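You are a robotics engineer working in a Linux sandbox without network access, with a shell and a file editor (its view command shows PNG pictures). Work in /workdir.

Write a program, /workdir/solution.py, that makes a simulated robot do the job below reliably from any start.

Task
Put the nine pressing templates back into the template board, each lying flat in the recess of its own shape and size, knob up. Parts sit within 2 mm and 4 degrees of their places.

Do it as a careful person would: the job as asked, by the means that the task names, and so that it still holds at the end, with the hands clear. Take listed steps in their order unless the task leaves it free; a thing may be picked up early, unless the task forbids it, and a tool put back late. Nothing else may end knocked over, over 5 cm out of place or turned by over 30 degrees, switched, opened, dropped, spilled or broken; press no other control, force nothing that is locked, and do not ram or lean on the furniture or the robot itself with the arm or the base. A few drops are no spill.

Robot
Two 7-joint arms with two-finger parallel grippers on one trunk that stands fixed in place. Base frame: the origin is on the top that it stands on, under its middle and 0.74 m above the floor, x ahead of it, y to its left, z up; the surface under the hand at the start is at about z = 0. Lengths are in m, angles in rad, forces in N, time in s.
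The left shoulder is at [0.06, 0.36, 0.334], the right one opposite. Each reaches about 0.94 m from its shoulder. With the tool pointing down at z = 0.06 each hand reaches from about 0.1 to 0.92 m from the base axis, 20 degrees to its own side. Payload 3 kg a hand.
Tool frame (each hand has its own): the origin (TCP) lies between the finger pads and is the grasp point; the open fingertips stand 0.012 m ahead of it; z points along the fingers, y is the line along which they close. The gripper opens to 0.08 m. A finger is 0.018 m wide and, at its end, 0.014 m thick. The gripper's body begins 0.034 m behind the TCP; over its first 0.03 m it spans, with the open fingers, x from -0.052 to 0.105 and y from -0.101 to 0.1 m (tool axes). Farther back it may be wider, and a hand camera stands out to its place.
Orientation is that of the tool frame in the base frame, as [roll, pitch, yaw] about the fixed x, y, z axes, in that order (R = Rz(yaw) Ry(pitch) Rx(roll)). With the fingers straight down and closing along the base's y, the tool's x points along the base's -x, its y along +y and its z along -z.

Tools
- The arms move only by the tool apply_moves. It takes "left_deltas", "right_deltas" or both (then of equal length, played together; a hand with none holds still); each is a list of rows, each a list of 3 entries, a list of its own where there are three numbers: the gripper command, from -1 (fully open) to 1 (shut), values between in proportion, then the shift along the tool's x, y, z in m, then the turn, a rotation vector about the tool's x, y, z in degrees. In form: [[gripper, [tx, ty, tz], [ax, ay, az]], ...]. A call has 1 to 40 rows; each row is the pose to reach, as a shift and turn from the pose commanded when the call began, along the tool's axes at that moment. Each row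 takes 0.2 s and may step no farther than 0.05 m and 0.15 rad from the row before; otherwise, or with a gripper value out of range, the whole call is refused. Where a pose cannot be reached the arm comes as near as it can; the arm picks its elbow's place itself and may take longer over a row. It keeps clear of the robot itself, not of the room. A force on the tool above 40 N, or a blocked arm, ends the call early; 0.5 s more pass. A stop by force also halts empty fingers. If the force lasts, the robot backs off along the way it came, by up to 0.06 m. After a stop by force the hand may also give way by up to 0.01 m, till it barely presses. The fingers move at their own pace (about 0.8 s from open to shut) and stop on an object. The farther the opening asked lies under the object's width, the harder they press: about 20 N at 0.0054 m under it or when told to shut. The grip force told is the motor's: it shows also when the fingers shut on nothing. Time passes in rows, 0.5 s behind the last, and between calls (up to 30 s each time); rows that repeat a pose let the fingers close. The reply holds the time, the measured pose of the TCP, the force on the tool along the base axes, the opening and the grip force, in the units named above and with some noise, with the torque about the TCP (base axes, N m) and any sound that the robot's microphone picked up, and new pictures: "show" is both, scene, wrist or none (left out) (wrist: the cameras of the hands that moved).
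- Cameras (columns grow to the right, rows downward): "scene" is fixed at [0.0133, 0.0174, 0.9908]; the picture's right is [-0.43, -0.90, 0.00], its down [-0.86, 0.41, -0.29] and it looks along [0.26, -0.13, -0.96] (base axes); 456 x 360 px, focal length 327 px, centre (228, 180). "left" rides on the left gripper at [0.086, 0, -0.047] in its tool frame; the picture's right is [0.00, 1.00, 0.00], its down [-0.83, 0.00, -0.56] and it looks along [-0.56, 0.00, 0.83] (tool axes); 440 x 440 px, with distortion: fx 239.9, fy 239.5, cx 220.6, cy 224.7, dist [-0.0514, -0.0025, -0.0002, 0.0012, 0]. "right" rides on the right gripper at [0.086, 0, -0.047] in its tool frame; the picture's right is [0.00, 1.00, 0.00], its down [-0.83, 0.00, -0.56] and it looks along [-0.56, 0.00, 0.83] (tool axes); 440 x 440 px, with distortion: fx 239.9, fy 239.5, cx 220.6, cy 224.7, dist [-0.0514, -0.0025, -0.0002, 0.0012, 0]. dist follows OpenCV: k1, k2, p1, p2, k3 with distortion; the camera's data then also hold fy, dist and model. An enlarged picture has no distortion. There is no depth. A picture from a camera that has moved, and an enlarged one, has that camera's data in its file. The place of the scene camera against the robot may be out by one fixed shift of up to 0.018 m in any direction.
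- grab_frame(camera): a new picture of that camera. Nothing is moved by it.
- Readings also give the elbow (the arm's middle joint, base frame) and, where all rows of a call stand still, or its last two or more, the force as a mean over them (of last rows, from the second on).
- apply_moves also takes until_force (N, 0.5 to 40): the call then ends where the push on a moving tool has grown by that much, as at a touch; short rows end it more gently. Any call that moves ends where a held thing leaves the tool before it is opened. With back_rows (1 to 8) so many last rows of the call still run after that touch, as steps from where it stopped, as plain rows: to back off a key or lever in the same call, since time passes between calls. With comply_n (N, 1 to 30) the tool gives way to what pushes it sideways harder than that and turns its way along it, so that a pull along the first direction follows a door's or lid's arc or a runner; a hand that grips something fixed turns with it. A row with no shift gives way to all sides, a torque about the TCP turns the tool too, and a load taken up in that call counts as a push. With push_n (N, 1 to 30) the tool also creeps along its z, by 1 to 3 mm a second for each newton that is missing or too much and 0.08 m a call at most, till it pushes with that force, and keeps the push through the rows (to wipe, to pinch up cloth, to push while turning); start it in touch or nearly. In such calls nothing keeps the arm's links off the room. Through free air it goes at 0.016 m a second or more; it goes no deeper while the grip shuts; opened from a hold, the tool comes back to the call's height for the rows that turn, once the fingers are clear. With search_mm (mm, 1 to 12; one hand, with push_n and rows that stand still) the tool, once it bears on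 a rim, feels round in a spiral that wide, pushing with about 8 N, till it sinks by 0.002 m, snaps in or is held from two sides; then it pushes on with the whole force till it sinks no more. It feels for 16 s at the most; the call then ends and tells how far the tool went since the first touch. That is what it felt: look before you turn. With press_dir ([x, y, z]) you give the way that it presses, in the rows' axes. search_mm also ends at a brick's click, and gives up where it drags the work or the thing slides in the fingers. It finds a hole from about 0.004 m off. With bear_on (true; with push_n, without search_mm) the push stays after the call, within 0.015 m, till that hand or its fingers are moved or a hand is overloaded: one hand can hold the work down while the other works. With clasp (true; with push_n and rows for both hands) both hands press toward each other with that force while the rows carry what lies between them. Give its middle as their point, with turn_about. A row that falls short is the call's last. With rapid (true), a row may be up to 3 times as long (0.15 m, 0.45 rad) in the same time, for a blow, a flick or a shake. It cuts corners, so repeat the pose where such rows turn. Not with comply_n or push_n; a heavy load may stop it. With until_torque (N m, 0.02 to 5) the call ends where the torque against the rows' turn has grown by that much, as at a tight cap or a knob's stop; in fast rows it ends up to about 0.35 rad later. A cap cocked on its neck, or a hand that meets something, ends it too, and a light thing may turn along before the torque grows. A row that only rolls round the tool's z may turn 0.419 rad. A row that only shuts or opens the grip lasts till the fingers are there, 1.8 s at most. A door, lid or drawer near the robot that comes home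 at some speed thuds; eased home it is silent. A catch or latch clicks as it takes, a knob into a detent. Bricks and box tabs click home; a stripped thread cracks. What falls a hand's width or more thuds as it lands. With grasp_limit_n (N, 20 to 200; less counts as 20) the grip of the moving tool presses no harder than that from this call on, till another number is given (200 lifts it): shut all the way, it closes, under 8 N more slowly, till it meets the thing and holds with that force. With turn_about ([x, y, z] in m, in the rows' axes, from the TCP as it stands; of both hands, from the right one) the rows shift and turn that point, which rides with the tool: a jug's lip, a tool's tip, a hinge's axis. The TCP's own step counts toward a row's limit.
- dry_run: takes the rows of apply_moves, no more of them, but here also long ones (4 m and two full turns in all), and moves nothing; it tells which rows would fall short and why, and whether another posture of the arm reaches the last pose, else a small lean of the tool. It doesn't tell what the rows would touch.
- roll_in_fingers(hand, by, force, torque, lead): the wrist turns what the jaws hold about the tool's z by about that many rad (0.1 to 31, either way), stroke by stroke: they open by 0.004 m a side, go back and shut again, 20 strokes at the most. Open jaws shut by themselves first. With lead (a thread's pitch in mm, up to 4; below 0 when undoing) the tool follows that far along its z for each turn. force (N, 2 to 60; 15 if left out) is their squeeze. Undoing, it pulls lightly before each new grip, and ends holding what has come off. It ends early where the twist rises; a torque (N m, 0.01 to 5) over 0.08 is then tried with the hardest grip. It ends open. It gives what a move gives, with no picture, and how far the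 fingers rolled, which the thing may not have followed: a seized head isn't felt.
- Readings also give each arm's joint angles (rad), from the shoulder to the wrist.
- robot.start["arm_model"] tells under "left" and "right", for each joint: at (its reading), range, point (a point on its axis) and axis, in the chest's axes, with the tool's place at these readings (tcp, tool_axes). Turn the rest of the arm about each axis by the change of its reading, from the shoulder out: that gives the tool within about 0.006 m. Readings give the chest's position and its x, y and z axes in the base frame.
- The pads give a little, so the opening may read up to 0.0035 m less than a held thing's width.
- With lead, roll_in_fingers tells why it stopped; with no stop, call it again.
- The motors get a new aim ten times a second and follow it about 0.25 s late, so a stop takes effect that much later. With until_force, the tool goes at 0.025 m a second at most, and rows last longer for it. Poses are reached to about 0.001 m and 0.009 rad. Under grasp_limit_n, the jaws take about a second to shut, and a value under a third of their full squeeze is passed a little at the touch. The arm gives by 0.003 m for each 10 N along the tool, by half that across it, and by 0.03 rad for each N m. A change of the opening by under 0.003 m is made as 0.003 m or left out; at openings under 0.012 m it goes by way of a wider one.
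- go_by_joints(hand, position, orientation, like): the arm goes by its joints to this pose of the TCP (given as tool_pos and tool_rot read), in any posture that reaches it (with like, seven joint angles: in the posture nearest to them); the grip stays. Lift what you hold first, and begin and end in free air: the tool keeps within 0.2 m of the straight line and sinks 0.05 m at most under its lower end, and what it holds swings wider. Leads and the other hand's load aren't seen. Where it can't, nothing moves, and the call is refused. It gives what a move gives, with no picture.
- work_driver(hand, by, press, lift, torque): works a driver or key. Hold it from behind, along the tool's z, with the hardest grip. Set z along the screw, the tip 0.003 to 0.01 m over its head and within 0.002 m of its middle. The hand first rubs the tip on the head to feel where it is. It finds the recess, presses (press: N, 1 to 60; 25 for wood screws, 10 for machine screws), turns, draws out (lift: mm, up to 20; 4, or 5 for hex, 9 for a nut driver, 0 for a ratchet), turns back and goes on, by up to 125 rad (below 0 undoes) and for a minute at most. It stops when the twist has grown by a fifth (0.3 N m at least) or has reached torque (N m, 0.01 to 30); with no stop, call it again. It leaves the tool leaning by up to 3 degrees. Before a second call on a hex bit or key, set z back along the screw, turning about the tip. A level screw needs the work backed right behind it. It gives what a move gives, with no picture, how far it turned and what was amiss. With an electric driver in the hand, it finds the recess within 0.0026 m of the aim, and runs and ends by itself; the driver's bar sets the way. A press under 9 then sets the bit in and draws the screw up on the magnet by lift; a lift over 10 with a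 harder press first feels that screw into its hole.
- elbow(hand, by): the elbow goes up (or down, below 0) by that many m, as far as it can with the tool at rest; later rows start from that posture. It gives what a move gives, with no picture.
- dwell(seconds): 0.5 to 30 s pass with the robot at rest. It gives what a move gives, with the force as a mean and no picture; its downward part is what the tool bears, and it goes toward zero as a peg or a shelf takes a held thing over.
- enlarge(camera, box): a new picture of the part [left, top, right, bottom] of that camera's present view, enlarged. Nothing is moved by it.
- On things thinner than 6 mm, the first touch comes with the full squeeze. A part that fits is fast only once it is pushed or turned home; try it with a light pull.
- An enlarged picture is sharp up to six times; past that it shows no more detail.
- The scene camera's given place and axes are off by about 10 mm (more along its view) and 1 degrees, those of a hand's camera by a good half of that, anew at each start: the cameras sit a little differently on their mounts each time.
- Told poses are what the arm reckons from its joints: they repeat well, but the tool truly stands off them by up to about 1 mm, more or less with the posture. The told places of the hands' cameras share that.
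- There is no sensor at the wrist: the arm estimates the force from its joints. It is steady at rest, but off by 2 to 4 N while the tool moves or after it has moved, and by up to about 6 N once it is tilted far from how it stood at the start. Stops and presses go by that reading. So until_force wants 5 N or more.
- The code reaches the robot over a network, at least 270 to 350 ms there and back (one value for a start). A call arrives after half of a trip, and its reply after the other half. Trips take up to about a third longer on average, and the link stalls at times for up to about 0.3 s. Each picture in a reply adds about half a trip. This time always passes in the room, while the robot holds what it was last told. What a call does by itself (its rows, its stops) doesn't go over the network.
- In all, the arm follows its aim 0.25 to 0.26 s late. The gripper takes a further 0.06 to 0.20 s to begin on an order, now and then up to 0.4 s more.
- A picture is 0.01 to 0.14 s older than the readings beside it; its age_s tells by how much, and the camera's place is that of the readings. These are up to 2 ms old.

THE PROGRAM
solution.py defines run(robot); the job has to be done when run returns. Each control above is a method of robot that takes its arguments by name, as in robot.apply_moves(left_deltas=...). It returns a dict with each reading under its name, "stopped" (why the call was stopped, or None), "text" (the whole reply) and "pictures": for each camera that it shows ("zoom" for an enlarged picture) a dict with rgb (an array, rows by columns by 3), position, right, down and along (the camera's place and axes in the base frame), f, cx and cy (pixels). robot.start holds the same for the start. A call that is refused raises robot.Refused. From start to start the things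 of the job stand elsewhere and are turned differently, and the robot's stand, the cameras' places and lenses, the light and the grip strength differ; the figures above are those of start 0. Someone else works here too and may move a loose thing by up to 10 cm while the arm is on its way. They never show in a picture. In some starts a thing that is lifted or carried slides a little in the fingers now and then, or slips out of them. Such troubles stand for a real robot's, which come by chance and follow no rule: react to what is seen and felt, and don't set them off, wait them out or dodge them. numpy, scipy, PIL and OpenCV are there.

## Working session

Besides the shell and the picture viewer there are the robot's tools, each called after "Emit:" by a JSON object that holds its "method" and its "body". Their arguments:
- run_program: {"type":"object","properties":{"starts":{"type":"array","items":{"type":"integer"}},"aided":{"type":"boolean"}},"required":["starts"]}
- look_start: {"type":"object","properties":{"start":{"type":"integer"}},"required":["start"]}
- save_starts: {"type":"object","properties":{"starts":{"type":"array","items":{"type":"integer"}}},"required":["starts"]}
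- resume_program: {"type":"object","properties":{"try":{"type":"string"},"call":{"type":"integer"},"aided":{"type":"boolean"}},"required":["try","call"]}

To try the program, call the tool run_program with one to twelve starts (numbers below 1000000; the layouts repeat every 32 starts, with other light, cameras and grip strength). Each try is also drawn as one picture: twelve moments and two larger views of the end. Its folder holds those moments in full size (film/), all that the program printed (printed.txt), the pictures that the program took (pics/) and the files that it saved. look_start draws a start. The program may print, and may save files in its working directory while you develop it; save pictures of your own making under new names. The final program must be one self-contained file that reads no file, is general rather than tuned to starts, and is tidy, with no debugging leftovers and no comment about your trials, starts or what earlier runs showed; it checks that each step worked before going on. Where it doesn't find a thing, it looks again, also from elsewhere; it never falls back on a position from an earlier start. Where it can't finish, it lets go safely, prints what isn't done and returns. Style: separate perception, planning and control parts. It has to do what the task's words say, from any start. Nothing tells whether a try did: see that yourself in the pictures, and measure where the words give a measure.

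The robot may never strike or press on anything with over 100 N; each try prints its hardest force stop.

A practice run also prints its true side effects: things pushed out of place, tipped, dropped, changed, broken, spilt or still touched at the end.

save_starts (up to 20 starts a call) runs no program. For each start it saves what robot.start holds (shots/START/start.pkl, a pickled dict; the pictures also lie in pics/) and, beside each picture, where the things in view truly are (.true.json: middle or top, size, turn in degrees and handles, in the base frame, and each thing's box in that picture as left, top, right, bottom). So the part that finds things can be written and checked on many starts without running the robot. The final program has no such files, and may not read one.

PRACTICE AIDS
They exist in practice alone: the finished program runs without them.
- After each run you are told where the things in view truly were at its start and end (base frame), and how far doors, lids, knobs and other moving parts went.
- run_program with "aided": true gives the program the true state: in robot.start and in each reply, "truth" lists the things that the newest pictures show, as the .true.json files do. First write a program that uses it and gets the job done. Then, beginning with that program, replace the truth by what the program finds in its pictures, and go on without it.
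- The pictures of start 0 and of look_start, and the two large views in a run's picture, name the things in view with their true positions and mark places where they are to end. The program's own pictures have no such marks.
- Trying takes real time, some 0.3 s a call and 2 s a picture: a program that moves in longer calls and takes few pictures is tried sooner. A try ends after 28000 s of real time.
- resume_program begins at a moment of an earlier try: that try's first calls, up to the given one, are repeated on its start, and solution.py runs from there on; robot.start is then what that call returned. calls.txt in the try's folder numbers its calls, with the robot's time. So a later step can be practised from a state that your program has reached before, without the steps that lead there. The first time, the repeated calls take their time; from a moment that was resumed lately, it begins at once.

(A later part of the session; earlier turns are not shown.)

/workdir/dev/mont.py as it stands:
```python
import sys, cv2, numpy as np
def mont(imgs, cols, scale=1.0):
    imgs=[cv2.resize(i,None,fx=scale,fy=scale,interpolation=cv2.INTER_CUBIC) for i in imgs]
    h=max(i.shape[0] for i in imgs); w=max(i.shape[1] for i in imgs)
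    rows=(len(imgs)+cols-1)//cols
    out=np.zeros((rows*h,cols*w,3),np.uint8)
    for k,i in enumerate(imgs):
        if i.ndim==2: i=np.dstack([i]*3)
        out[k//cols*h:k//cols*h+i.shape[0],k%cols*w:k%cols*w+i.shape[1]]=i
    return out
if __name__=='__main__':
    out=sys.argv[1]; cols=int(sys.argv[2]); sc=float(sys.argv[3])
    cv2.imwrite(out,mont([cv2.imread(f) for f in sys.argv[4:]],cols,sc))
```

View /workdir/view/a.png

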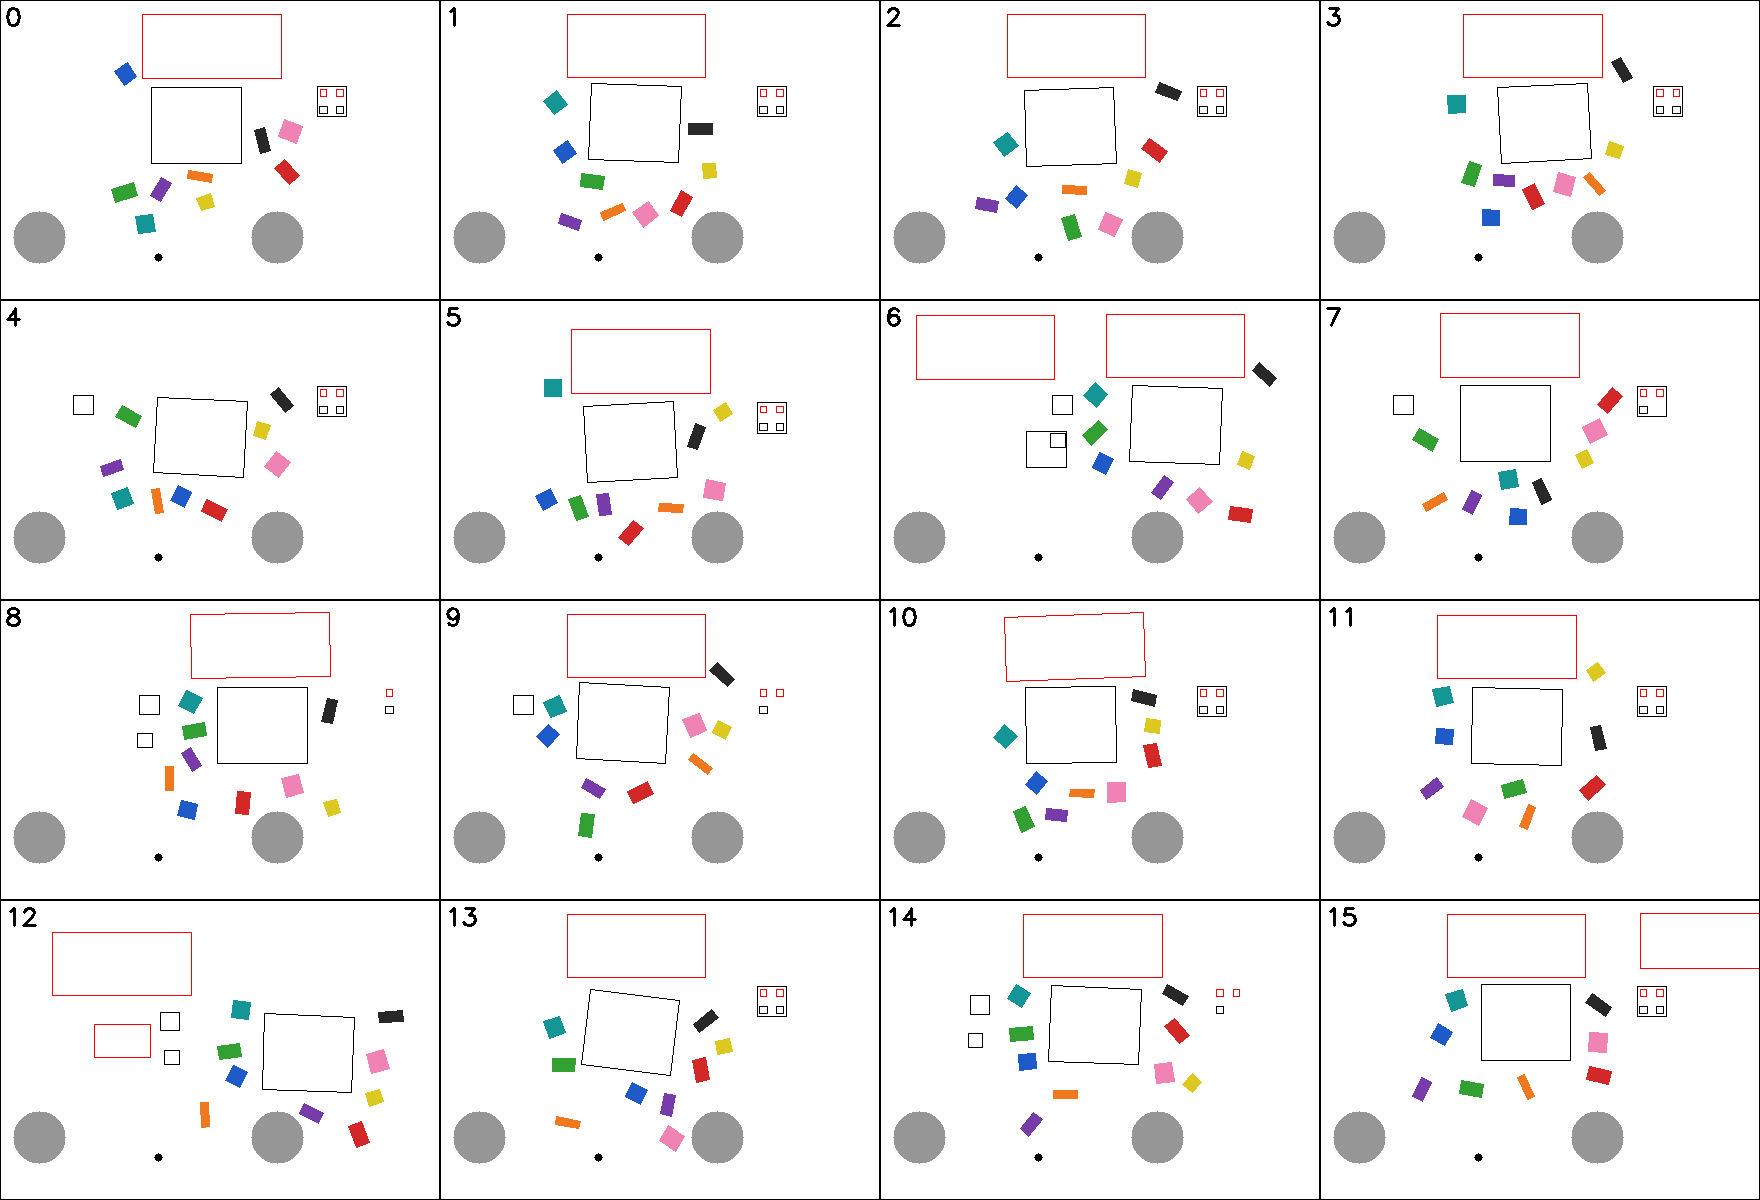

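View /workdir/view/b.png

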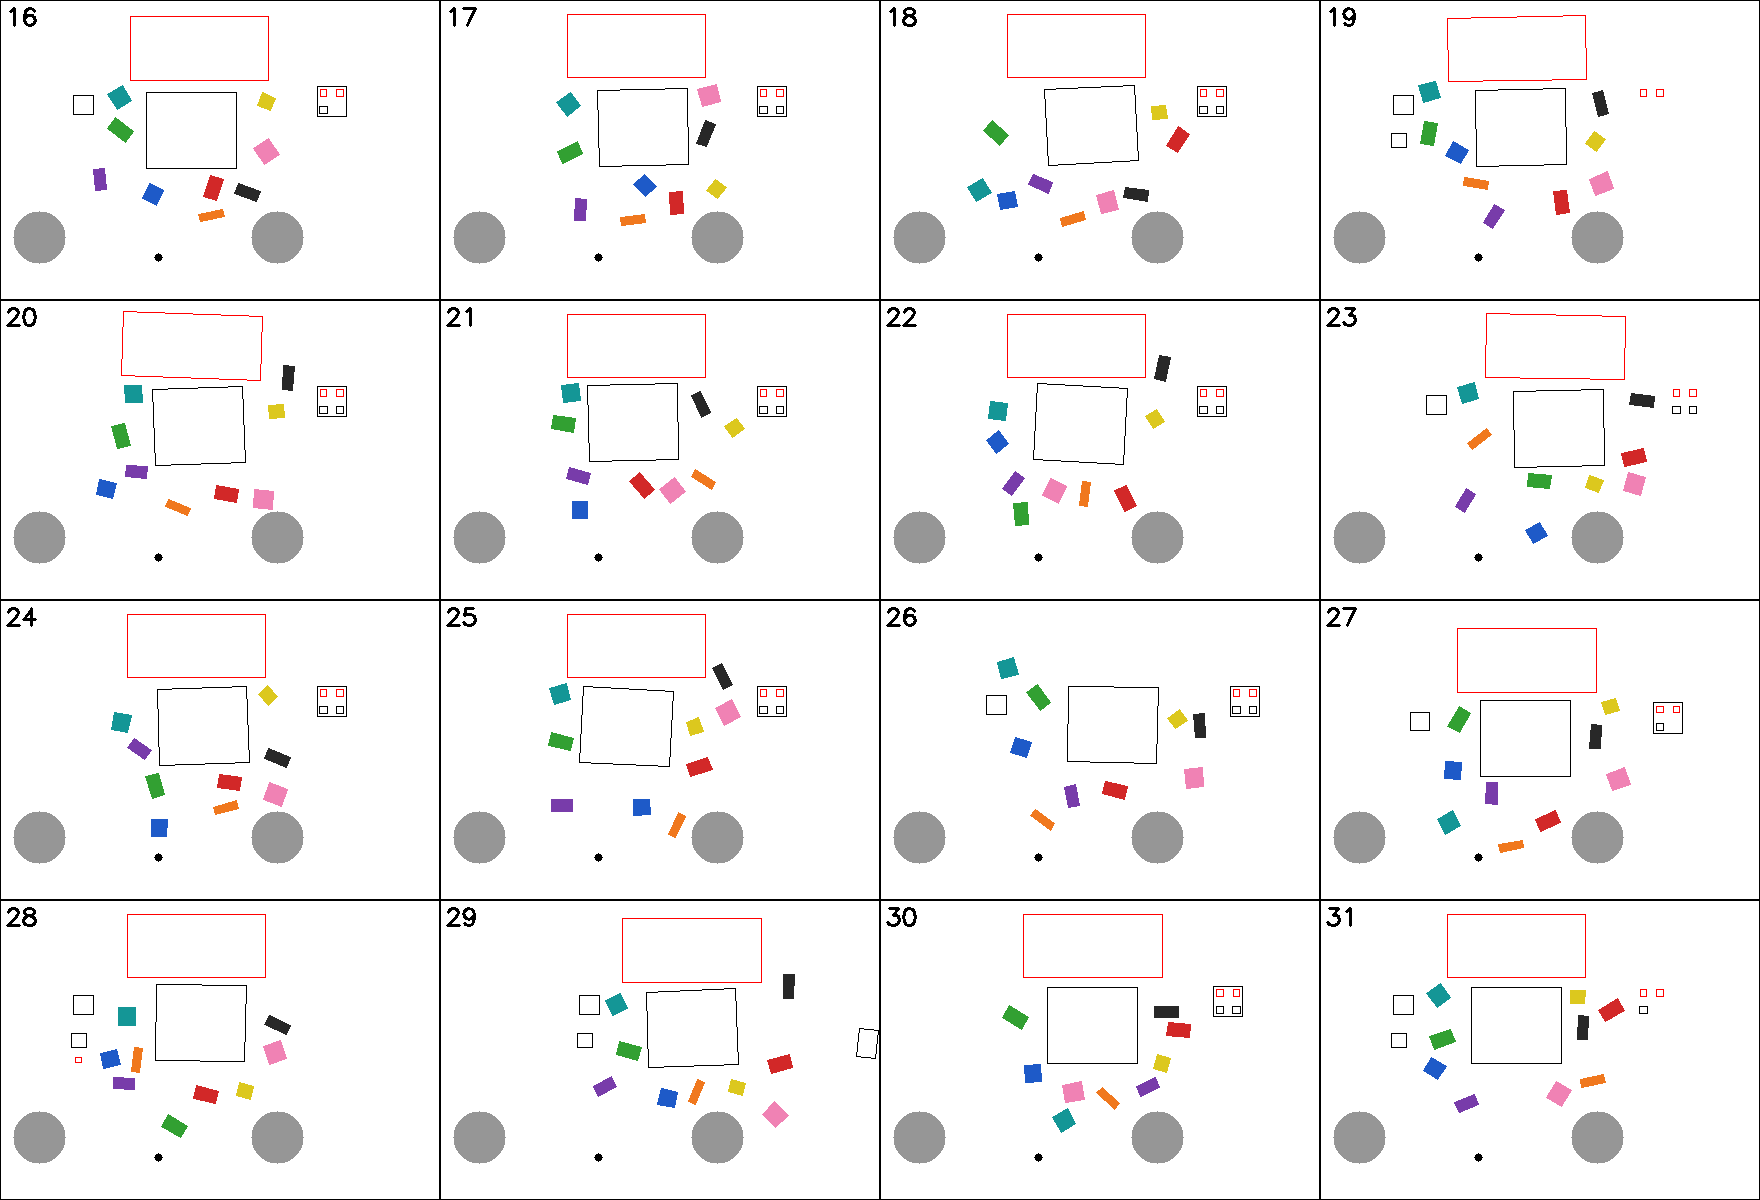

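Emit:
{"method": "run_program", "body": {"starts": [0], "aided": true}}

```text
start 0: the program ran to its end; ended at 23 s after 20 calls; force stops 0; side effects: none; picture: runs/004_start0/film.png
truly, at the start (base frame, m): template board middle [0.4, -0.115, 0.01], turned -90.0 degrees; cuff template middle [0.354, -0.315, 0.012], turned -165.0 degrees; placket template middle [0.245, -0.125, 0.012], turned 82.0 degrees; flap template middle [0.206, -0.008, 0.012], turned -30.0 degrees; red collar template middle [0.258, -0.39, 0.012], turned 43.0 degrees; round pocket template middle [0.102, 0.039, 0.012], turned 98.0 degrees; green collar template middle [0.197, 0.103, 0.012], turned 108.0 degrees; small pocket template middle [0.167, -0.143, 0.012], turned -160.0 degrees; medium pocket template middle [0.556, 0.099, 0.012], turned -55.0 degrees; large pocket template middle [0.381, -0.401, 0.012], turned 159.0 degrees; brass punch middle [0.498, -0.5, 0.038], turned -90.0 degrees; black punch middle [0.498, -0.55, 0.038], turned -90.0 degrees; black die middle [0.446, -0.5, 0.024], turned -90.0 degrees; punch block middle [0.472, -0.525, 0.012], turned -90.0 degrees; brass die middle [0.446, -0.55, 0.024], turned -90.0 degrees; template leaflet middle [0.64, -0.163, 0.133], turned -90.0 degrees
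truly, at the end (base frame, m): template board middle [0.4, -0.115, 0.01], turned -90.0 degrees; cuff template middle [0.354, -0.315, 0.012], turned -165.0 degrees; placket template middle [0.245, -0.125, 0.012], turned 82.0 degrees; flap template middle [0.206, -0.008, 0.012], turned -30.0 degrees; red collar template middle [0.258, -0.39, 0.012], turned 43.0 degrees; round pocket template middle [0.102, 0.039, 0.012], turned 98.0 degrees; green collar template middle [0.197, 0.103, 0.012], turned 108.0 degrees; small pocket template middle [0.167, -0.143, 0.012], turned -160.0 degrees; medium pocket template middle [0.556, 0.099, 0.012], turned -55.0 degrees; large pocket template middle [0.381, -0.401, 0.012], turned 159.0 degrees; felt pad middle [0.353, 0.309, 0.021], turned -90.0 degrees; cone stand base middle [0.404, 0.46, 0.024], turned -90.0 degrees; cone holder middle [0.295, 0.309, 0.031], turned -90.0 degrees; cone stand leaflet middle [0.636, 0.46, 0.133], turned -90.0 degrees; cone cup middle [0.462, 0.315, 0.007], turned -90.0 degrees; felt pad middle [0.353, 0.241, 0.021], turned -90.0 degrees
t 2, 4 at its end (1 is at the shoulder); short by 0.159 m and 0.0 rad; another posture of the arm reaches the last pose)', 'truth': [{'name': 'template board', 'centre': [0.4, -0.115, 0.01], 'size': [0.272, 0.23, 0.019], 'yaw': -90.0, 'tilt': 0, 'foot_top_z': [0.0, 0.019]}, {'name': 'cuff template', 'centre': [0.354, -0.315, 0.012], 'size': [0.072, 0.032, 0.024], 'yaw': -165.0, 'tilt': 0, 'foot_top_z': [0.0, 0.024]}, {'name': 'placket template', 'centre': [0.245, -0.125, 0.012], 'size': [0.073, 0.024, 0.024], 'yaw': 82.0, 'tilt': 0, 'foot_top_z': [0.0, 0.024]}, {'name': 'flap template', 'centre': [0.206, -0.008, 0.012], 'size': [0.064, 0.034, 0.024], 'yaw': -30.0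, 'tilt': 0, 'foot_top_z': [0.0, 0.024]}, {'name': 'red collar template', 'centre': [0.258, -0.39, 0.012], 'size': [0.068, 0.04, 0.024], 'yaw': 43.0, 'tilt': 0, 'foot_top_z': [0.0, 0.024]}, {'name': 'round pocket template', 'centre': [0.102, 0.039, 0.012], 'size': [0.052, 0.052, 0.024], 'yaw': 98.0, 'tilt': 0, 'foot_top_z': [0.0, 0.024]}, {'name': 'green collar template', 'centre': [0.197, 0.103, 0.012], 'size': [0.068, 0.04, 0.024], 'yaw': 108.0, 'tilt': 0, 'foot_top_z': [0.0, 0.024]}, {'name': 'small pocket template', 'centre': [0.167, -0.143, 0.012], 'size': [0.04, 0.044, 0.024], 'yaw': -160.0, 'tilt': 0, 'foot_top_z': [0.0, 0.024]}, {'name': 'medium pocket template', 'centre': [0.556, 0.099, 0.012], 'size': [0.047, 0.051, 0.024], 'yaw': -55.0, 'tilt': 0, 'foot_top_z': [0.0, 0.024]}, {'name': 'felt pad', 'centre': [0.353, 0.309, 0.021], 'size': [0.044, 0.042, 0.006], 'yaw': -90.0, 'tilt': 0, 'foot_top_z': [0.018, 0.024]}, {'name': 'cone stand base', 'centre': [0.404, 0.46, 0.024], 'size': [0.17, 0.1, 0.048], 'yaw': -90.0, 'tilt': 0, 'foot_top_z': [0.0, 0.048]}, {'name': 'cone holder', 'centre': [0.295, 0.309, 0.031], 'size': [0.018, 0.017, 0.045], 'yaw': -90.0, 'tilt': 0, 'foot_top_z': [0.008, 0.053]}, {'name': 'cone stand leaflet', 'centre': [0.636, 0.46, 0.133], 'size': [0.42, 0.193, 0.265], 'yaw': -90.0, 'tilt': 0, 'foot_top_z': [0.0, 0.265]}, {'name': 'cone cup', 'centre': [0.462, 0.315, 0.007], 'size': [0.058, 0.055, 0.013], 'yaw': -90.0, 'tilt': 0, 'foot_top_z': [0.0, 0.013]}, {'name': 'felt pad', 'centre': [0.353, 0.241, 0.021], 'size': [0.044, 0.042, 0.006], 'yaw': -90.0, 'tilt': 0, 'foot_top_z': [0.018, 0.024]}, {'name': 'guide arm', 'centre': [0.276, 0.457, 0.007], 'size': [0.104, 0.064, 0.014], 'yaw': -82.0, 'tilt': 0, 'foot_top_z': [0.0, 0.014]}], 'pictures':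 {}}
23.790413856506348
```

```bash
cd /workdir; ls runs/004_start0 runs/004_start0/*/; cut -c1-900 runs/004_start0/printed.txt; cat runs/004_start0/calls.txt | cut -c1-200
```

```text
runs/004_start0:
calls.txt
film
film.png
log.pkl
pics
printed.txt
solution.py

runs/004_start0/film/:
00_0s.png
01_0s.png
02_6s.png
03_6s.png
04_12s.png
05_12s.png
06_17s.png
07_17s.png
08_19s.png
09_19s.png
10_23s.png
11_23s.png

runs/004_start0/pics/:
000_left.json
000_left.png
000_right.json
000_right.png
000_scene.json
000_scene.png
004_right.json
004_right.png
006_right.json
006_right.png
007_zoom.json
007_zoom.png
008_zoom.json
008_zoom.png
009_zoom.json
009_zoom.png
012_right.json
012_right.png
013_zoom.json
013_zoom.png
018_right.json
018_right.png
019_zoom.json
019_zoom.png
020_scene.json
020_scene.png
021_zoom.json
021_zoom.png
/workdir/runs/004_start0 ['Refused', 'start']
move left [0.4  0.4  0.35] err [-0.6 -0.3 -0.2] [ 0.09 -0.11 -0.02] None [0.103, -0.682, -0.195, 2.646, -0.133, 1.171, 0.003] [1.9, 0.5, 0.3] 2.9
move right [ 0.42  -0.115  0.25 ] err [-0.5  0.7 -0.1] [ 0.32 -0.   -0.02] None [0.183, -0.239, 0.419, 2.545, 0.126, 0.822, 0.504] [1.0, -1.1, -0.5] 5.5
time_s: 5.5
left_tool_pos: [0.3993, 0.3997, 0.3498]
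left_tool_rot: [3.141, 0.0, 3.142]
left_force: [1.7, 0.6, 0.3]
left_ft_torque: [0.02, -0.08, 0.1]
left_gripper_width: 0.0799
left_gripper_force: 0.0
left_joint angles: [0.103, -0.682, -0.194, 2.646, -0.133, 1.173, 0.003]
left_elbow: [-0.0742, 0.3901, 0.63]
right_tool_pos: [0.4195, -0.1143, 0.2499]
right_tool_rot: [-3.136, 0.0, 3.142]
right_force: [1.0, -1.1, -0.5]
right_ft_torque: [-0.07, 0.04, -0.1]
right_gripper_width: 0.0799
right_gripper_force: 0.1
right_joint angles: [0.183, -0.239, 0.419, 2.545, 0.126, 0.822, 0.504]
right_elbow: [0.0521, -0.3269, 0.6589]
right joints allow a turn about the tool's z of: [2.094, -4.189]
chest position: [-0.0001, 0.0001, 0.3341]
chest axes: [[1.0, 0.0, 0.0], [0.0, 1.0, 0.0], [0.0, 0.0, 1.0]]
{'stopped': None, 'text': 'taken', 'taken': '', 'truth': [{'name': 'template board', 'centre': [0.4, -0.115, 0.01], 'size': [0.272, 0.23, 0.019], 'yaw': -90.0, 'tilt': 0, 'foot_top_z': [0.0, 0.019]}, {'name': 'cuff template', 'centre': [0.354, -0.315, 0.012], 'size': [0.072, 0.032, 0.024], 'yaw': -165.0, 'tilt': 0, 'foot_top_z': [0.0, 0.024]}, {'name': 'placket template', 'centre': [0.245, -0.125, 0.012], 'size': [0.073, 0.024, 0.024], 'yaw': 82.0, 'tilt': 0, 'foot_top_z': [0.0, 0.024]}, {'name': 'flap template', 'centre': [0.206, -0.008, 0.012], 'size': [0.064, 0.034, 0.024], 'yaw': -30.0, 'tilt': 0, 'foot_top_z': [0.0, 0.024]}, {'name': 'red collar template', 'centre': [0.258, -0.39, 0.012], 'size': [0.068, 0.04, 0.024], 'yaw': 43.0, 'tilt': 0, 'foot_top_z': [0.0, 0.024]}, {'name': 'round pocket template', 'centre': [0.102, 0.039, 0.012], 'size': [0.052, 0.052, 0.024], 'yaw': 98.0, 'ti
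move right [ 0.445 -0.115  0.17 ] err [ 0.3 -0.3  0.6] [-0.09 -0.23 -0.17] None [0.133, 0.281, 0.344, 2.14, 0.18, 1.269, 0.387] [0.9, 2.2, -0.8] 7.8
{'stopped': None, 'text': '1.30 times; it has an f, cx and cy of its own', '1.30 times; it has an f, cx and cy of its own': '', 'truth': [{'name': 'template board', 'centre': [0.4, -0.115, 0.01], 'size': [0.272, 0.23, 0.019], 'yaw': -90.0, 'tilt': 0, 'foot_top_z': [0.0, 0.019]}, {'name': 'cuff template', 'centre': [0.354, -0.315, 0.012], 'size': [0.072, 0.032, 0.024], 'yaw': -165.0, 'tilt': 0, 'foot_top_z': [0.0, 0.024]}, {'name': 'placket template', 'centre': [0.245, -0.125, 0.012], 'size': [0.073, 0.024, 0.024], 'yaw': 82.0, 'tilt': 0, 'foot_top_z': [0.0, 0.024]}, {'name': 'flap template', 'centre': [0.206, -0.008, 0.012], 'size': [0.064, 0.034, 0.024], 'yaw': -30.0, 'tilt': 0, 'foot_top_z': [0.0, 0.024]}, {'name': 'red collar template', 'centre': [0.258, -0.39, 0.012], 'size': [0.068, 0.04, 0.024], 'yaw': 43.0, 'tilt': 0, 'foot_top_z': [0.0, 0.024]}, {'name': 'round pocket template', 
{'position': array([ 0.4001, -0.1153,  0.258 ]), 'right': array([-0.0018,  1.    ,  0.0024]), 'down': array([1.    , 0.0018, 0.0056]), 'along': array([ 0.0056,  0.0024, -1.    ]), 'f': 1313.1, 'cx': 223.2, 'cy': 245.8, 'age_s': 0.033, 'rgb': (440, 440, 3)}
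{'position': array([ 0.4005, -0.1159,  0.2581]), 'right': array([-0.0012,  1.    ,  0.0045]), 'down': array([1.    , 0.0012, 0.001 ]), 'along': array([ 0.001 ,  0.0045, -1.    ]), 'f': 433.0, 'cx': 221.4, 'cy': 228.5, 'age_s': 0.022, 'rgb': (440, 440, 3)}
move right [ 0.33  -0.115  0.06 ] err [-0.2  0.8  0.4] [-0.09 -0.    0.03] None [0.433, 0.169, 0.246, 2.81, -0.234, 0.171, 0.906] [2.3, 0.6, 0.8] 11.7
move right [ 0.245 -0.125  0.06 ] err [-0.4 -1.  -0.3] [-0.09 -0.    0.03] None [0.552, 0.068, 0.276, 3.007, -0.244, 0.068, 1.068] [1.5, 0.0, 0.3] 14.3
grip 0 0.0399 0.1 15.9
move right [ 0.245 -0.125  0.024] err [ 0.   0.7 -0.4] [-0.09  0.06 -0.09] None [0.852, 0.264, -0.129, 2.925, -0.684, -0.058, 1.408] [-0.7, -0.4, 1.4] 17.2
{'position': array([0.0133, 0.0174, 0.9908]), 'right': array([-0.4318, -0.902 ,  0.    ]), 'down': array([-0.8625,  0.4129, -0.2925]), 'along': array([ 0.2638, -0.1263, -0.9563]), 'f': 654.7, 'cx': 204.0, 'cy': 200.0, 'age_s': 0.025, 'rgb': (360, 456, 3)}
move right [ 0.245 -0.125  0.2  ] err [0.5 1.1 0.5] [ 0.15 -0.11  0.09] None [0.497, -0.625, 0.51, 2.985, 0.421, 0.766, 0.613] [-0.1, -0.5, -0.8] 22.2
{'stopped': None, 'text': 'right hand would fall short: row 2, 3, 4 (row 2: joint 2, 4 at its end (1 is at the shoulder); short by 0.159 m and 0.0 rad; another posture of the arm reaches the last pose)', 'right hand would fall short': 'row 2, 3, 4 (row 2: joint 2, 4 at its end (1 is at the shoulder); short by 0.159 m and 0.0 rad; another posture of the arm reaches the last pose)', 'truth': [{'name': 'template board', 'centre': [0.4, -0.115, 0.01], 'size': [0.272, 0.23, 0.019], 'yaw': -90.0, 'tilt': 0, 'foot_top_z': [0.0, 0.019]}, {'name': 'cuff template', 'centre': [0.354, -0.315, 0.012], 'size': [0.072, 0.032, 0.024], 'yaw': -165.0, 'tilt': 0, 'foot_top_z':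 [0.0, 0.024]}, {'name': 'placket template', 'centre': [0.245, -0.125, 0.012], 'size': [0.073, 0.024, 0.024], 'yaw': 82.0, 'tilt': 0, 'foot_top_z': [0.0, 0.024]}, {'name': 'flap template', 'centre': [0.206, -0.008, 0.012], 'size': [0.
23.790413856506348
1 2.9 s apply_moves
2 5.5 s apply_moves
3 5.8 s grab_frame
4 7.8 s apply_moves
5 8.1 s grab_frame
6 8.6 s enlarge
7 9.1 s enlarge
8 9.6 s enlarge
9 11.7 s apply_moves
10 12.1 s grab_frame
11 12.6 s enlarge
12 14.3 s apply_moves
13 15.9 s apply_moves
14 17.2 s apply_moves
15 17.6 s grab_frame
16 18.1 s enlarge
17 18.6 s grab_frame
18 19.1 s enlarge
19 22.2 s apply_moves
20 22.6 s dry_run
```

```bash
cd /workdir; P=runs/004_start0/pics; python3 dev/mont.py view/a.png 4 1.1 $P/004_right.png $P/006_right.png $P/007_zoom.png $P/008_zoom.png $P/009_zoom.png $P/012_right.png $P/013_zoom.png $P/018_right.png $P/019_zoom.png $P/020_scene.png $P/021_zoom.png; for f in $P/00[6789]*.json $P/01*.json; do echo $f; cat $f; echo; done
```

```text
runs/004_start0/pics/006_right.json
{"position": [0.3999, -0.1154, 0.2581], "right": [-0.0014, 1.0, 0.0008], "down": [1.0, 0.0013, 0.0079], "along": [0.0079, 0.0008, -1.0], "f": 239.9, "cx": 220.6, "cy": 224.7, "fy": 239.5, "dist": [-0.0514, -0.0025, -0.0002, 0.0012, 0], "model": "radial", "age_s": 0.042}
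runs/004_start0/pics/007_zoom.json
{"position": [0.3999, -0.1154, 0.2581], "right": [-0.0011, 1.0, 0.0009], "down": [1.0, 0.0011, 0.0086], "along": [0.0086, 0.0009, -1.0], "f": 310.9, "cx": 221.7, "cy": 226.7, "age_s": 0.054}
runs/004_start0/pics/008_zoom.json
{"position": [0.4001, -0.1153, 0.258], "right": [-0.0018, 1.0, 0.0024], "down": [1.0, 0.0018, 0.0056], "along": [0.0056, 0.0024, -1.0], "f": 1313.1, "cx": 223.2, "cy": 245.8, "age_s": 0.033}
runs/004_start0/pics/009_zoom.json
{"position": [0.4005, -0.1159, 0.2581], "right": [-0.0012, 1.0, 0.0045], "down": [1.0, 0.0012, 0.001], "along": [0.001, 0.0045, -1.0], "f": 433.0, "cx": 221.4, "cy": 228.5, "age_s": 0.022}
runs/004_start0/pics/012_right.json
{"position": [0.244, -0.1144, 0.1082], "right": [-0.0004, 1.0, 0.0005], "down": [0.8278, 0.0001, 0.561], "along": [0.561, 0.0006, -0.8278], "f": 239.9, "cx": 220.6, "cy": 224.7, "fy": 239.5, "dist": [-0.0514, -0.0025, -0.0002, 0.0012, 0], "model": "radial", "age_s": 0.04}
runs/004_start0/pics/013_zoom.json
{"position": [0.2441, -0.1144, 0.1082], "right": [-0.0003, 1.0, 0.0004], "down": [0.828, -0.0, 0.5607], "along": [0.5607, 0.0004, -0.828], "f": 868.0, "cx": 222.4, "cy": 89.9, "age_s": 0.029}
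runs/004_start0/pics/018_right.json
{"position": [0.1591, -0.1246, 0.072], "right": [-0.0009, 1.0, 0.0005], "down": [0.8283, 0.0004, 0.5603], "along": [0.5603, 0.0009, -0.8283], "f": 239.9, "cx": 220.6, "cy": 224.7, "fy": 239.5, "dist": [-0.0514, -0.0025, -0.0002, 0.0012, 0], "model": "radial", "age_s": 0.028}
runs/004_start0/pics/019_zoom.json
{"position": [0.1592, -0.1246, 0.072], "right": [-0.0006, 1.0, 0.0003], "down": [0.8283, 0.0003, 0.5604], "along": [0.5604, 0.0006, -0.8283], "f": 505.8, "cx": 222.0, "cy": 52.8, "age_s": 0.05}
```

View /workdir/view/a.png

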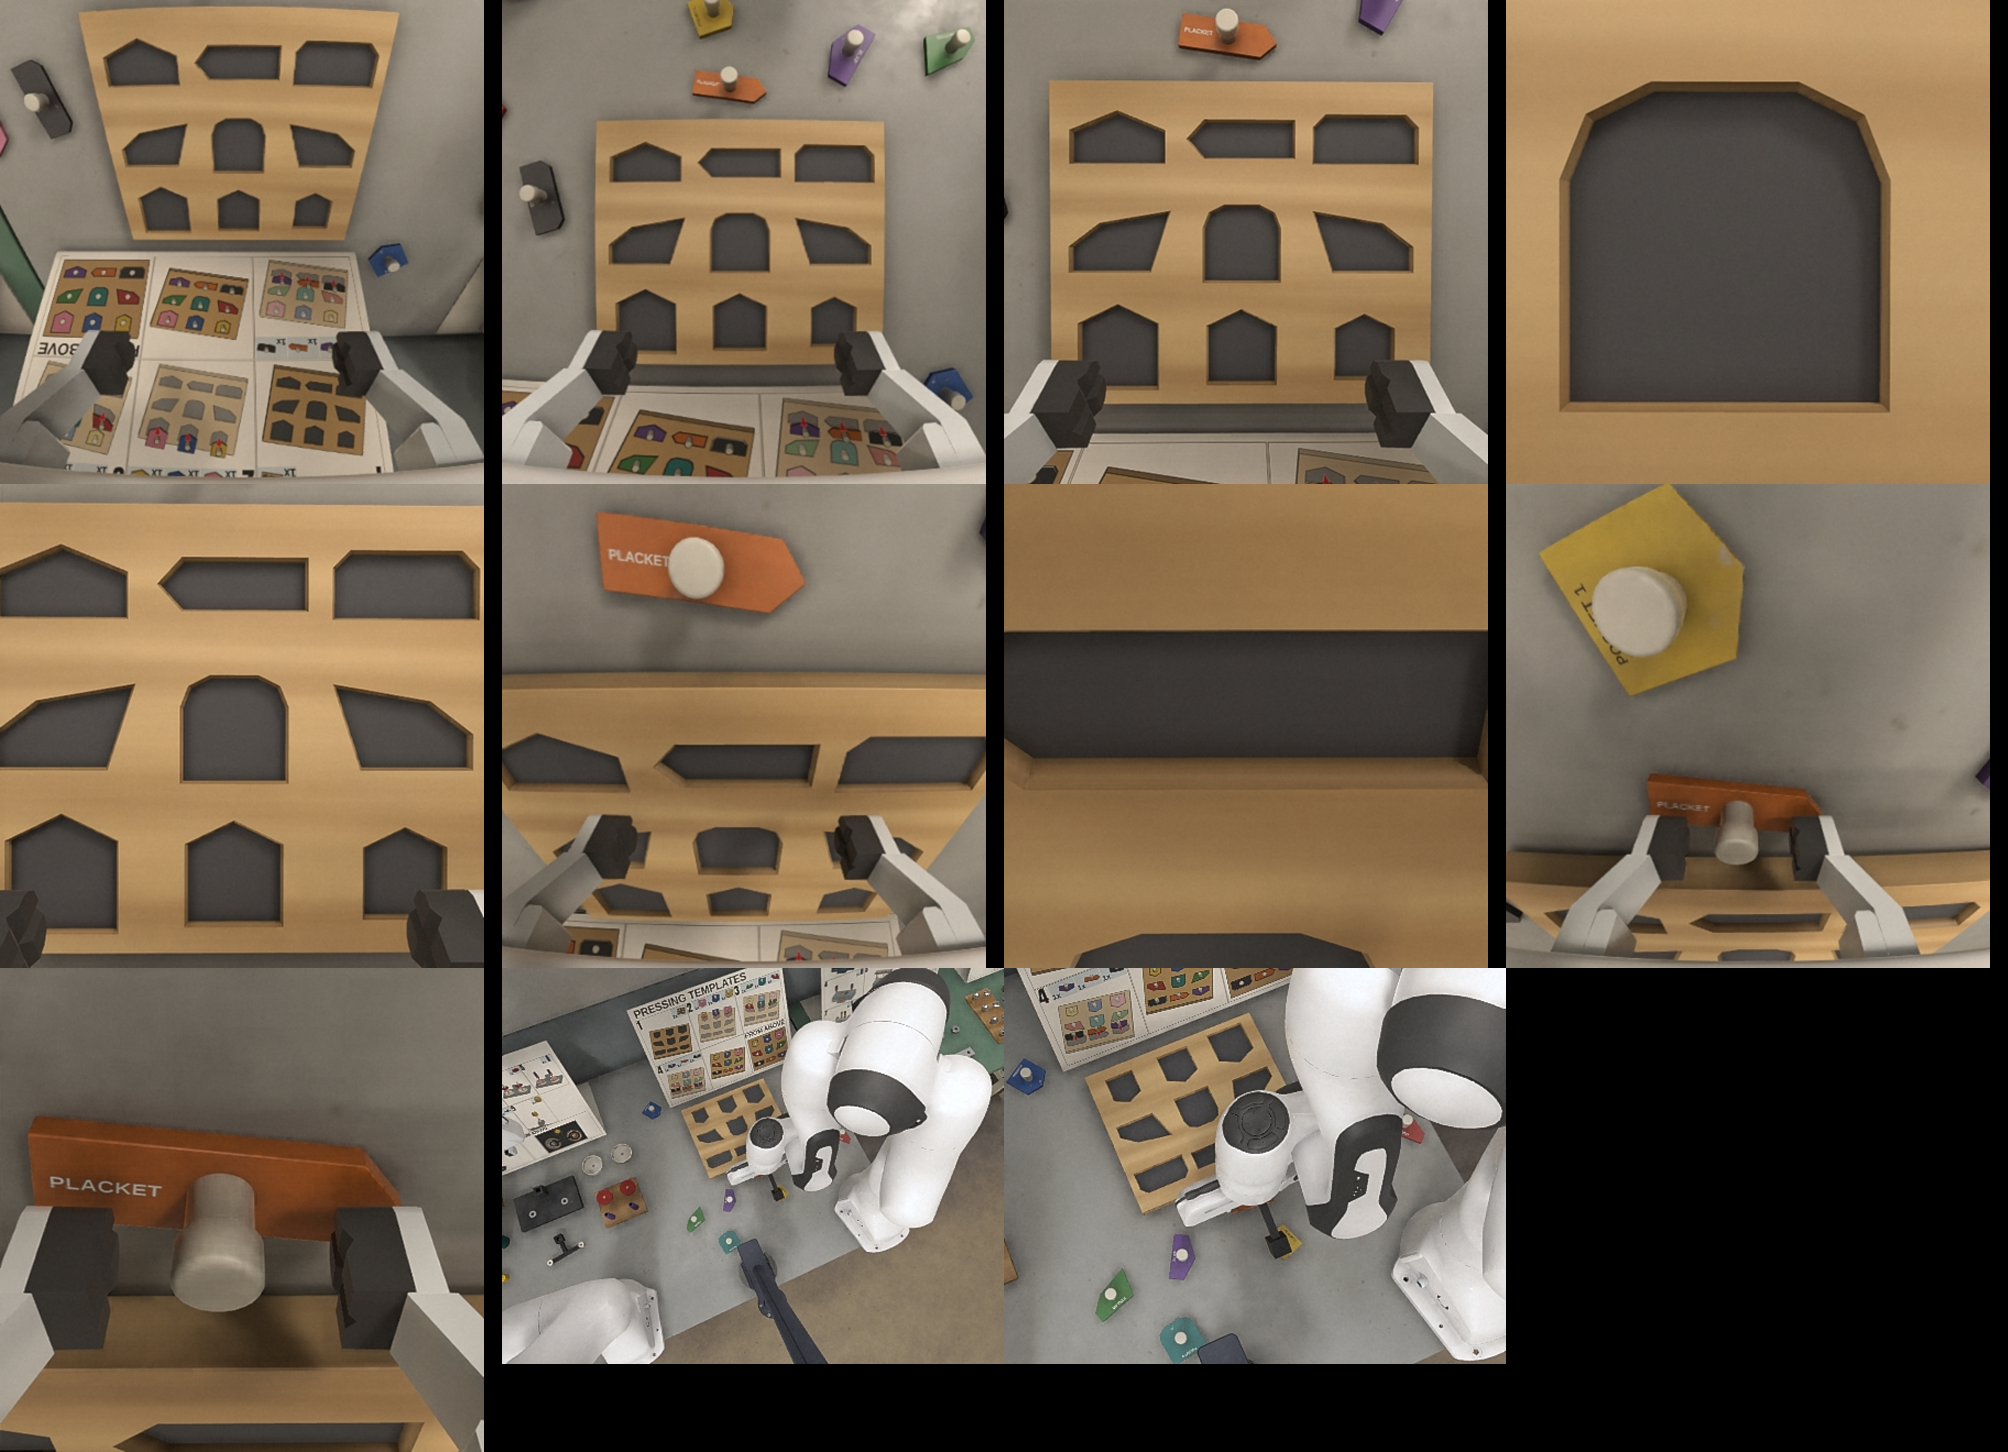

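View /workdir/runs/004_start0/film.png

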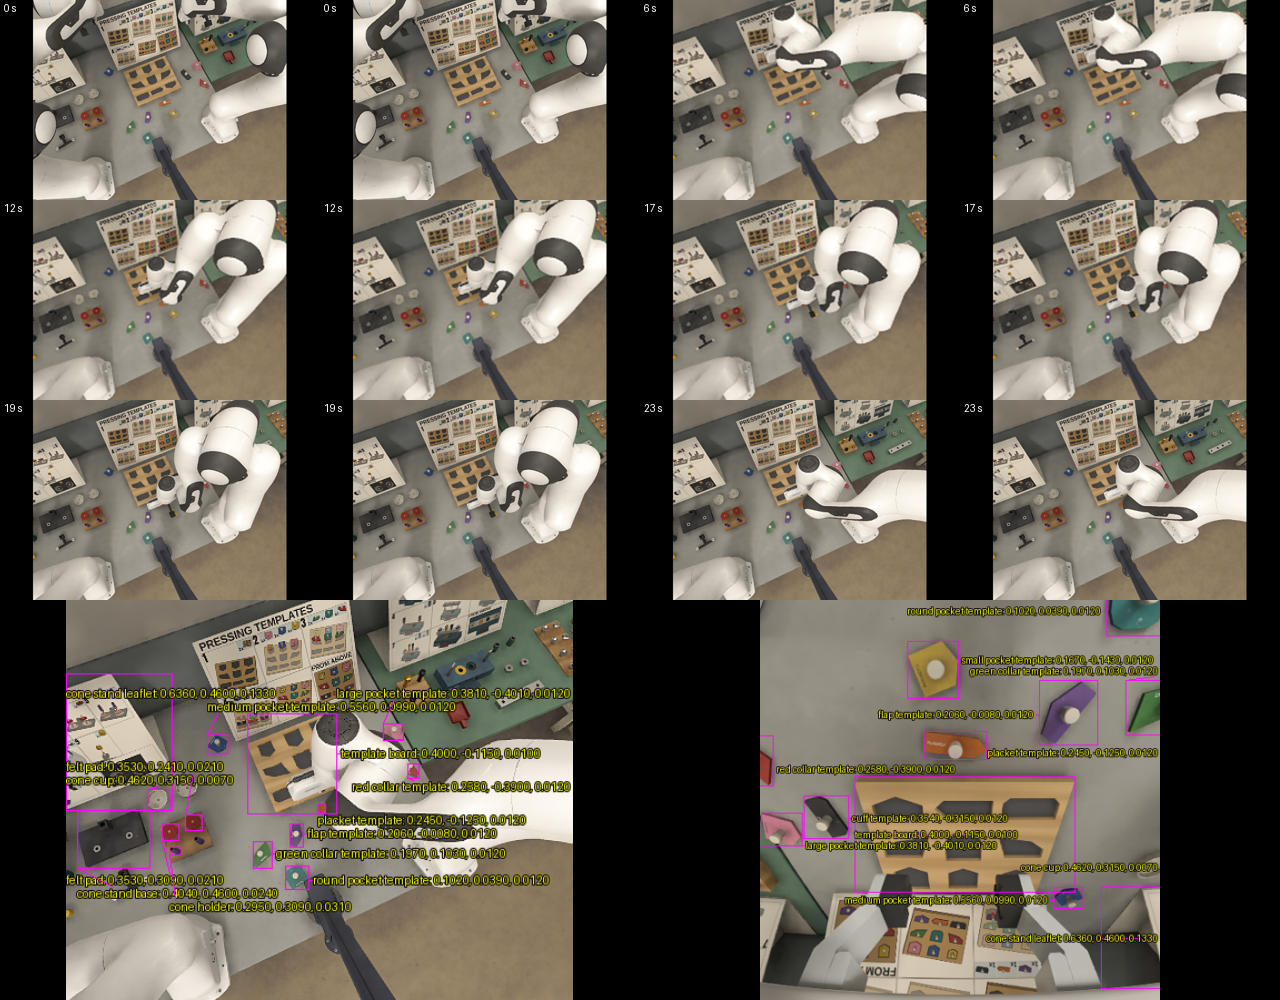

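```bash
cd /workdir; cat > dev/kin0.py <<'E'
import numpy as np, pickle
from scipy.spatial.transform import Rotation as Rot
np.set_printoptions(precision=4,suppress=True,linewidth=200)
def zero_model(m):
    at=np.array(m['at']); P=np.array(m['point']); A=np.array(m['axis']); tcp=np.array(m['tcp']); ax=np.array(m['tool_axes'])
    for j in range(7):
        R=Rot.from_rotvec(-at[j]*A[j]/np.linalg.norm(A[j])).as_matrix(); c=P[j].copy()
        P[j+1:]=(P[j+1:]-c)@R.T+c; A[j+1:]=A[j+1:]@R.T; tcp=R@(tcp-c)+c; ax=ax@R.T
    return P,A,tcp,ax
for i in (0,6):
    s=pickle.load(open(f'shots/{i}/start.pkl','rb'))
    for h in('left','right'):
        P,A,t,ax=zero_model(s['arm_model'][h]); print(h);print(np.c_[P,A]);print(t,ax.ravel(), s[h+'_joint angles'])
E
python3 dev/kin0.py
```

```text
left
[[ 0.06    0.36    0.      0.      0.     -1.    ]
 [ 0.06    0.36    0.      0.      1.      0.    ]
 [ 0.06    0.36    0.316   0.     -0.     -1.    ]
 [ 0.1425  0.3599  0.316   0.      1.     -0.    ]
 [ 0.06    0.36    0.7     0.0001  0.     -1.    ]
 [ 0.06    0.36    0.7     0.0001  1.     -0.0001]
 [-0.0281  0.36    0.807  -0.     -0.0001 -1.    ]]
[-0.028  0.36   0.907] [ 1.     -0.0001 -0.      0.0001  1.     -0.0001  0.      0.0001  1.    ] [0.372, 0.197, 0.073, 1.77, -0.016, 1.176, 0.449]
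right
[[ 0.06   -0.36    0.      0.      0.      1.    ]
 [ 0.06   -0.36    0.      0.      1.      0.    ]
 [ 0.0601 -0.36    0.316   0.0001  0.      1.    ]
 [ 0.1425 -0.36    0.316   0.      1.     -0.    ]
 [ 0.06   -0.36    0.7001  0.0001 -0.      1.    ]
 [ 0.06   -0.36    0.7001 -0.      1.     -0.0001]
 [-0.028  -0.36    0.8071  0.      0.0001  1.    ]]
[-0.0279 -0.36    0.9071] [ 1.      0.0001 -0.     -0.0001  1.     -0.0001  0.      0.0001  1.    ] [-0.133, -0.12, 0.007, 2.443, 0.0, 0.819, -0.127]
left
[[ 0.06    0.36    0.      0.      0.     -1.    ]
 [ 0.06    0.36    0.      0.      1.      0.    ]
 [ 0.06    0.36    0.316  -0.0001 -0.     -1.    ]
 [ 0.1425  0.3599  0.316   0.0001  1.      0.    ]
 [ 0.06    0.36    0.7    -0.0001  0.0001 -1.    ]
 [ 0.06    0.36    0.7     0.0001  1.      0.    ]
 [-0.0281  0.36    0.8071 -0.0001  0.0001 -1.    ]]
[-0.028   0.3601  0.9071] [ 1.     -0.0001 -0.0001  0.0001  1.      0.0001  0.0001 -0.0001  1.    ] [0.791, 0.464, -0.03, 1.663, 0.016, 1.016, 0.756]
right
[[ 0.06   -0.36    0.      0.      0.      1.    ]
 [ 0.06   -0.36    0.     -0.      1.      0.    ]
 [ 0.06   -0.36    0.316   0.0001  0.      1.    ]
 [ 0.1425 -0.3601  0.316  -0.      1.     -0.    ]
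 [ 0.06   -0.3599  0.7     0.0001  0.      1.    ]
 [ 0.06   -0.3599  0.7    -0.0002  1.     -0.0001]
 [-0.028  -0.36    0.807   0.0001 -0.      1.    ]]
[-0.0279 -0.36    0.907 ] [ 1.      0.0001 -0.0001 -0.0001  1.      0.      0.0001 -0.      1.    ] [-1.506, -0.4, -0.04, 2.452, -0.017, 1.089, -1.536]
```

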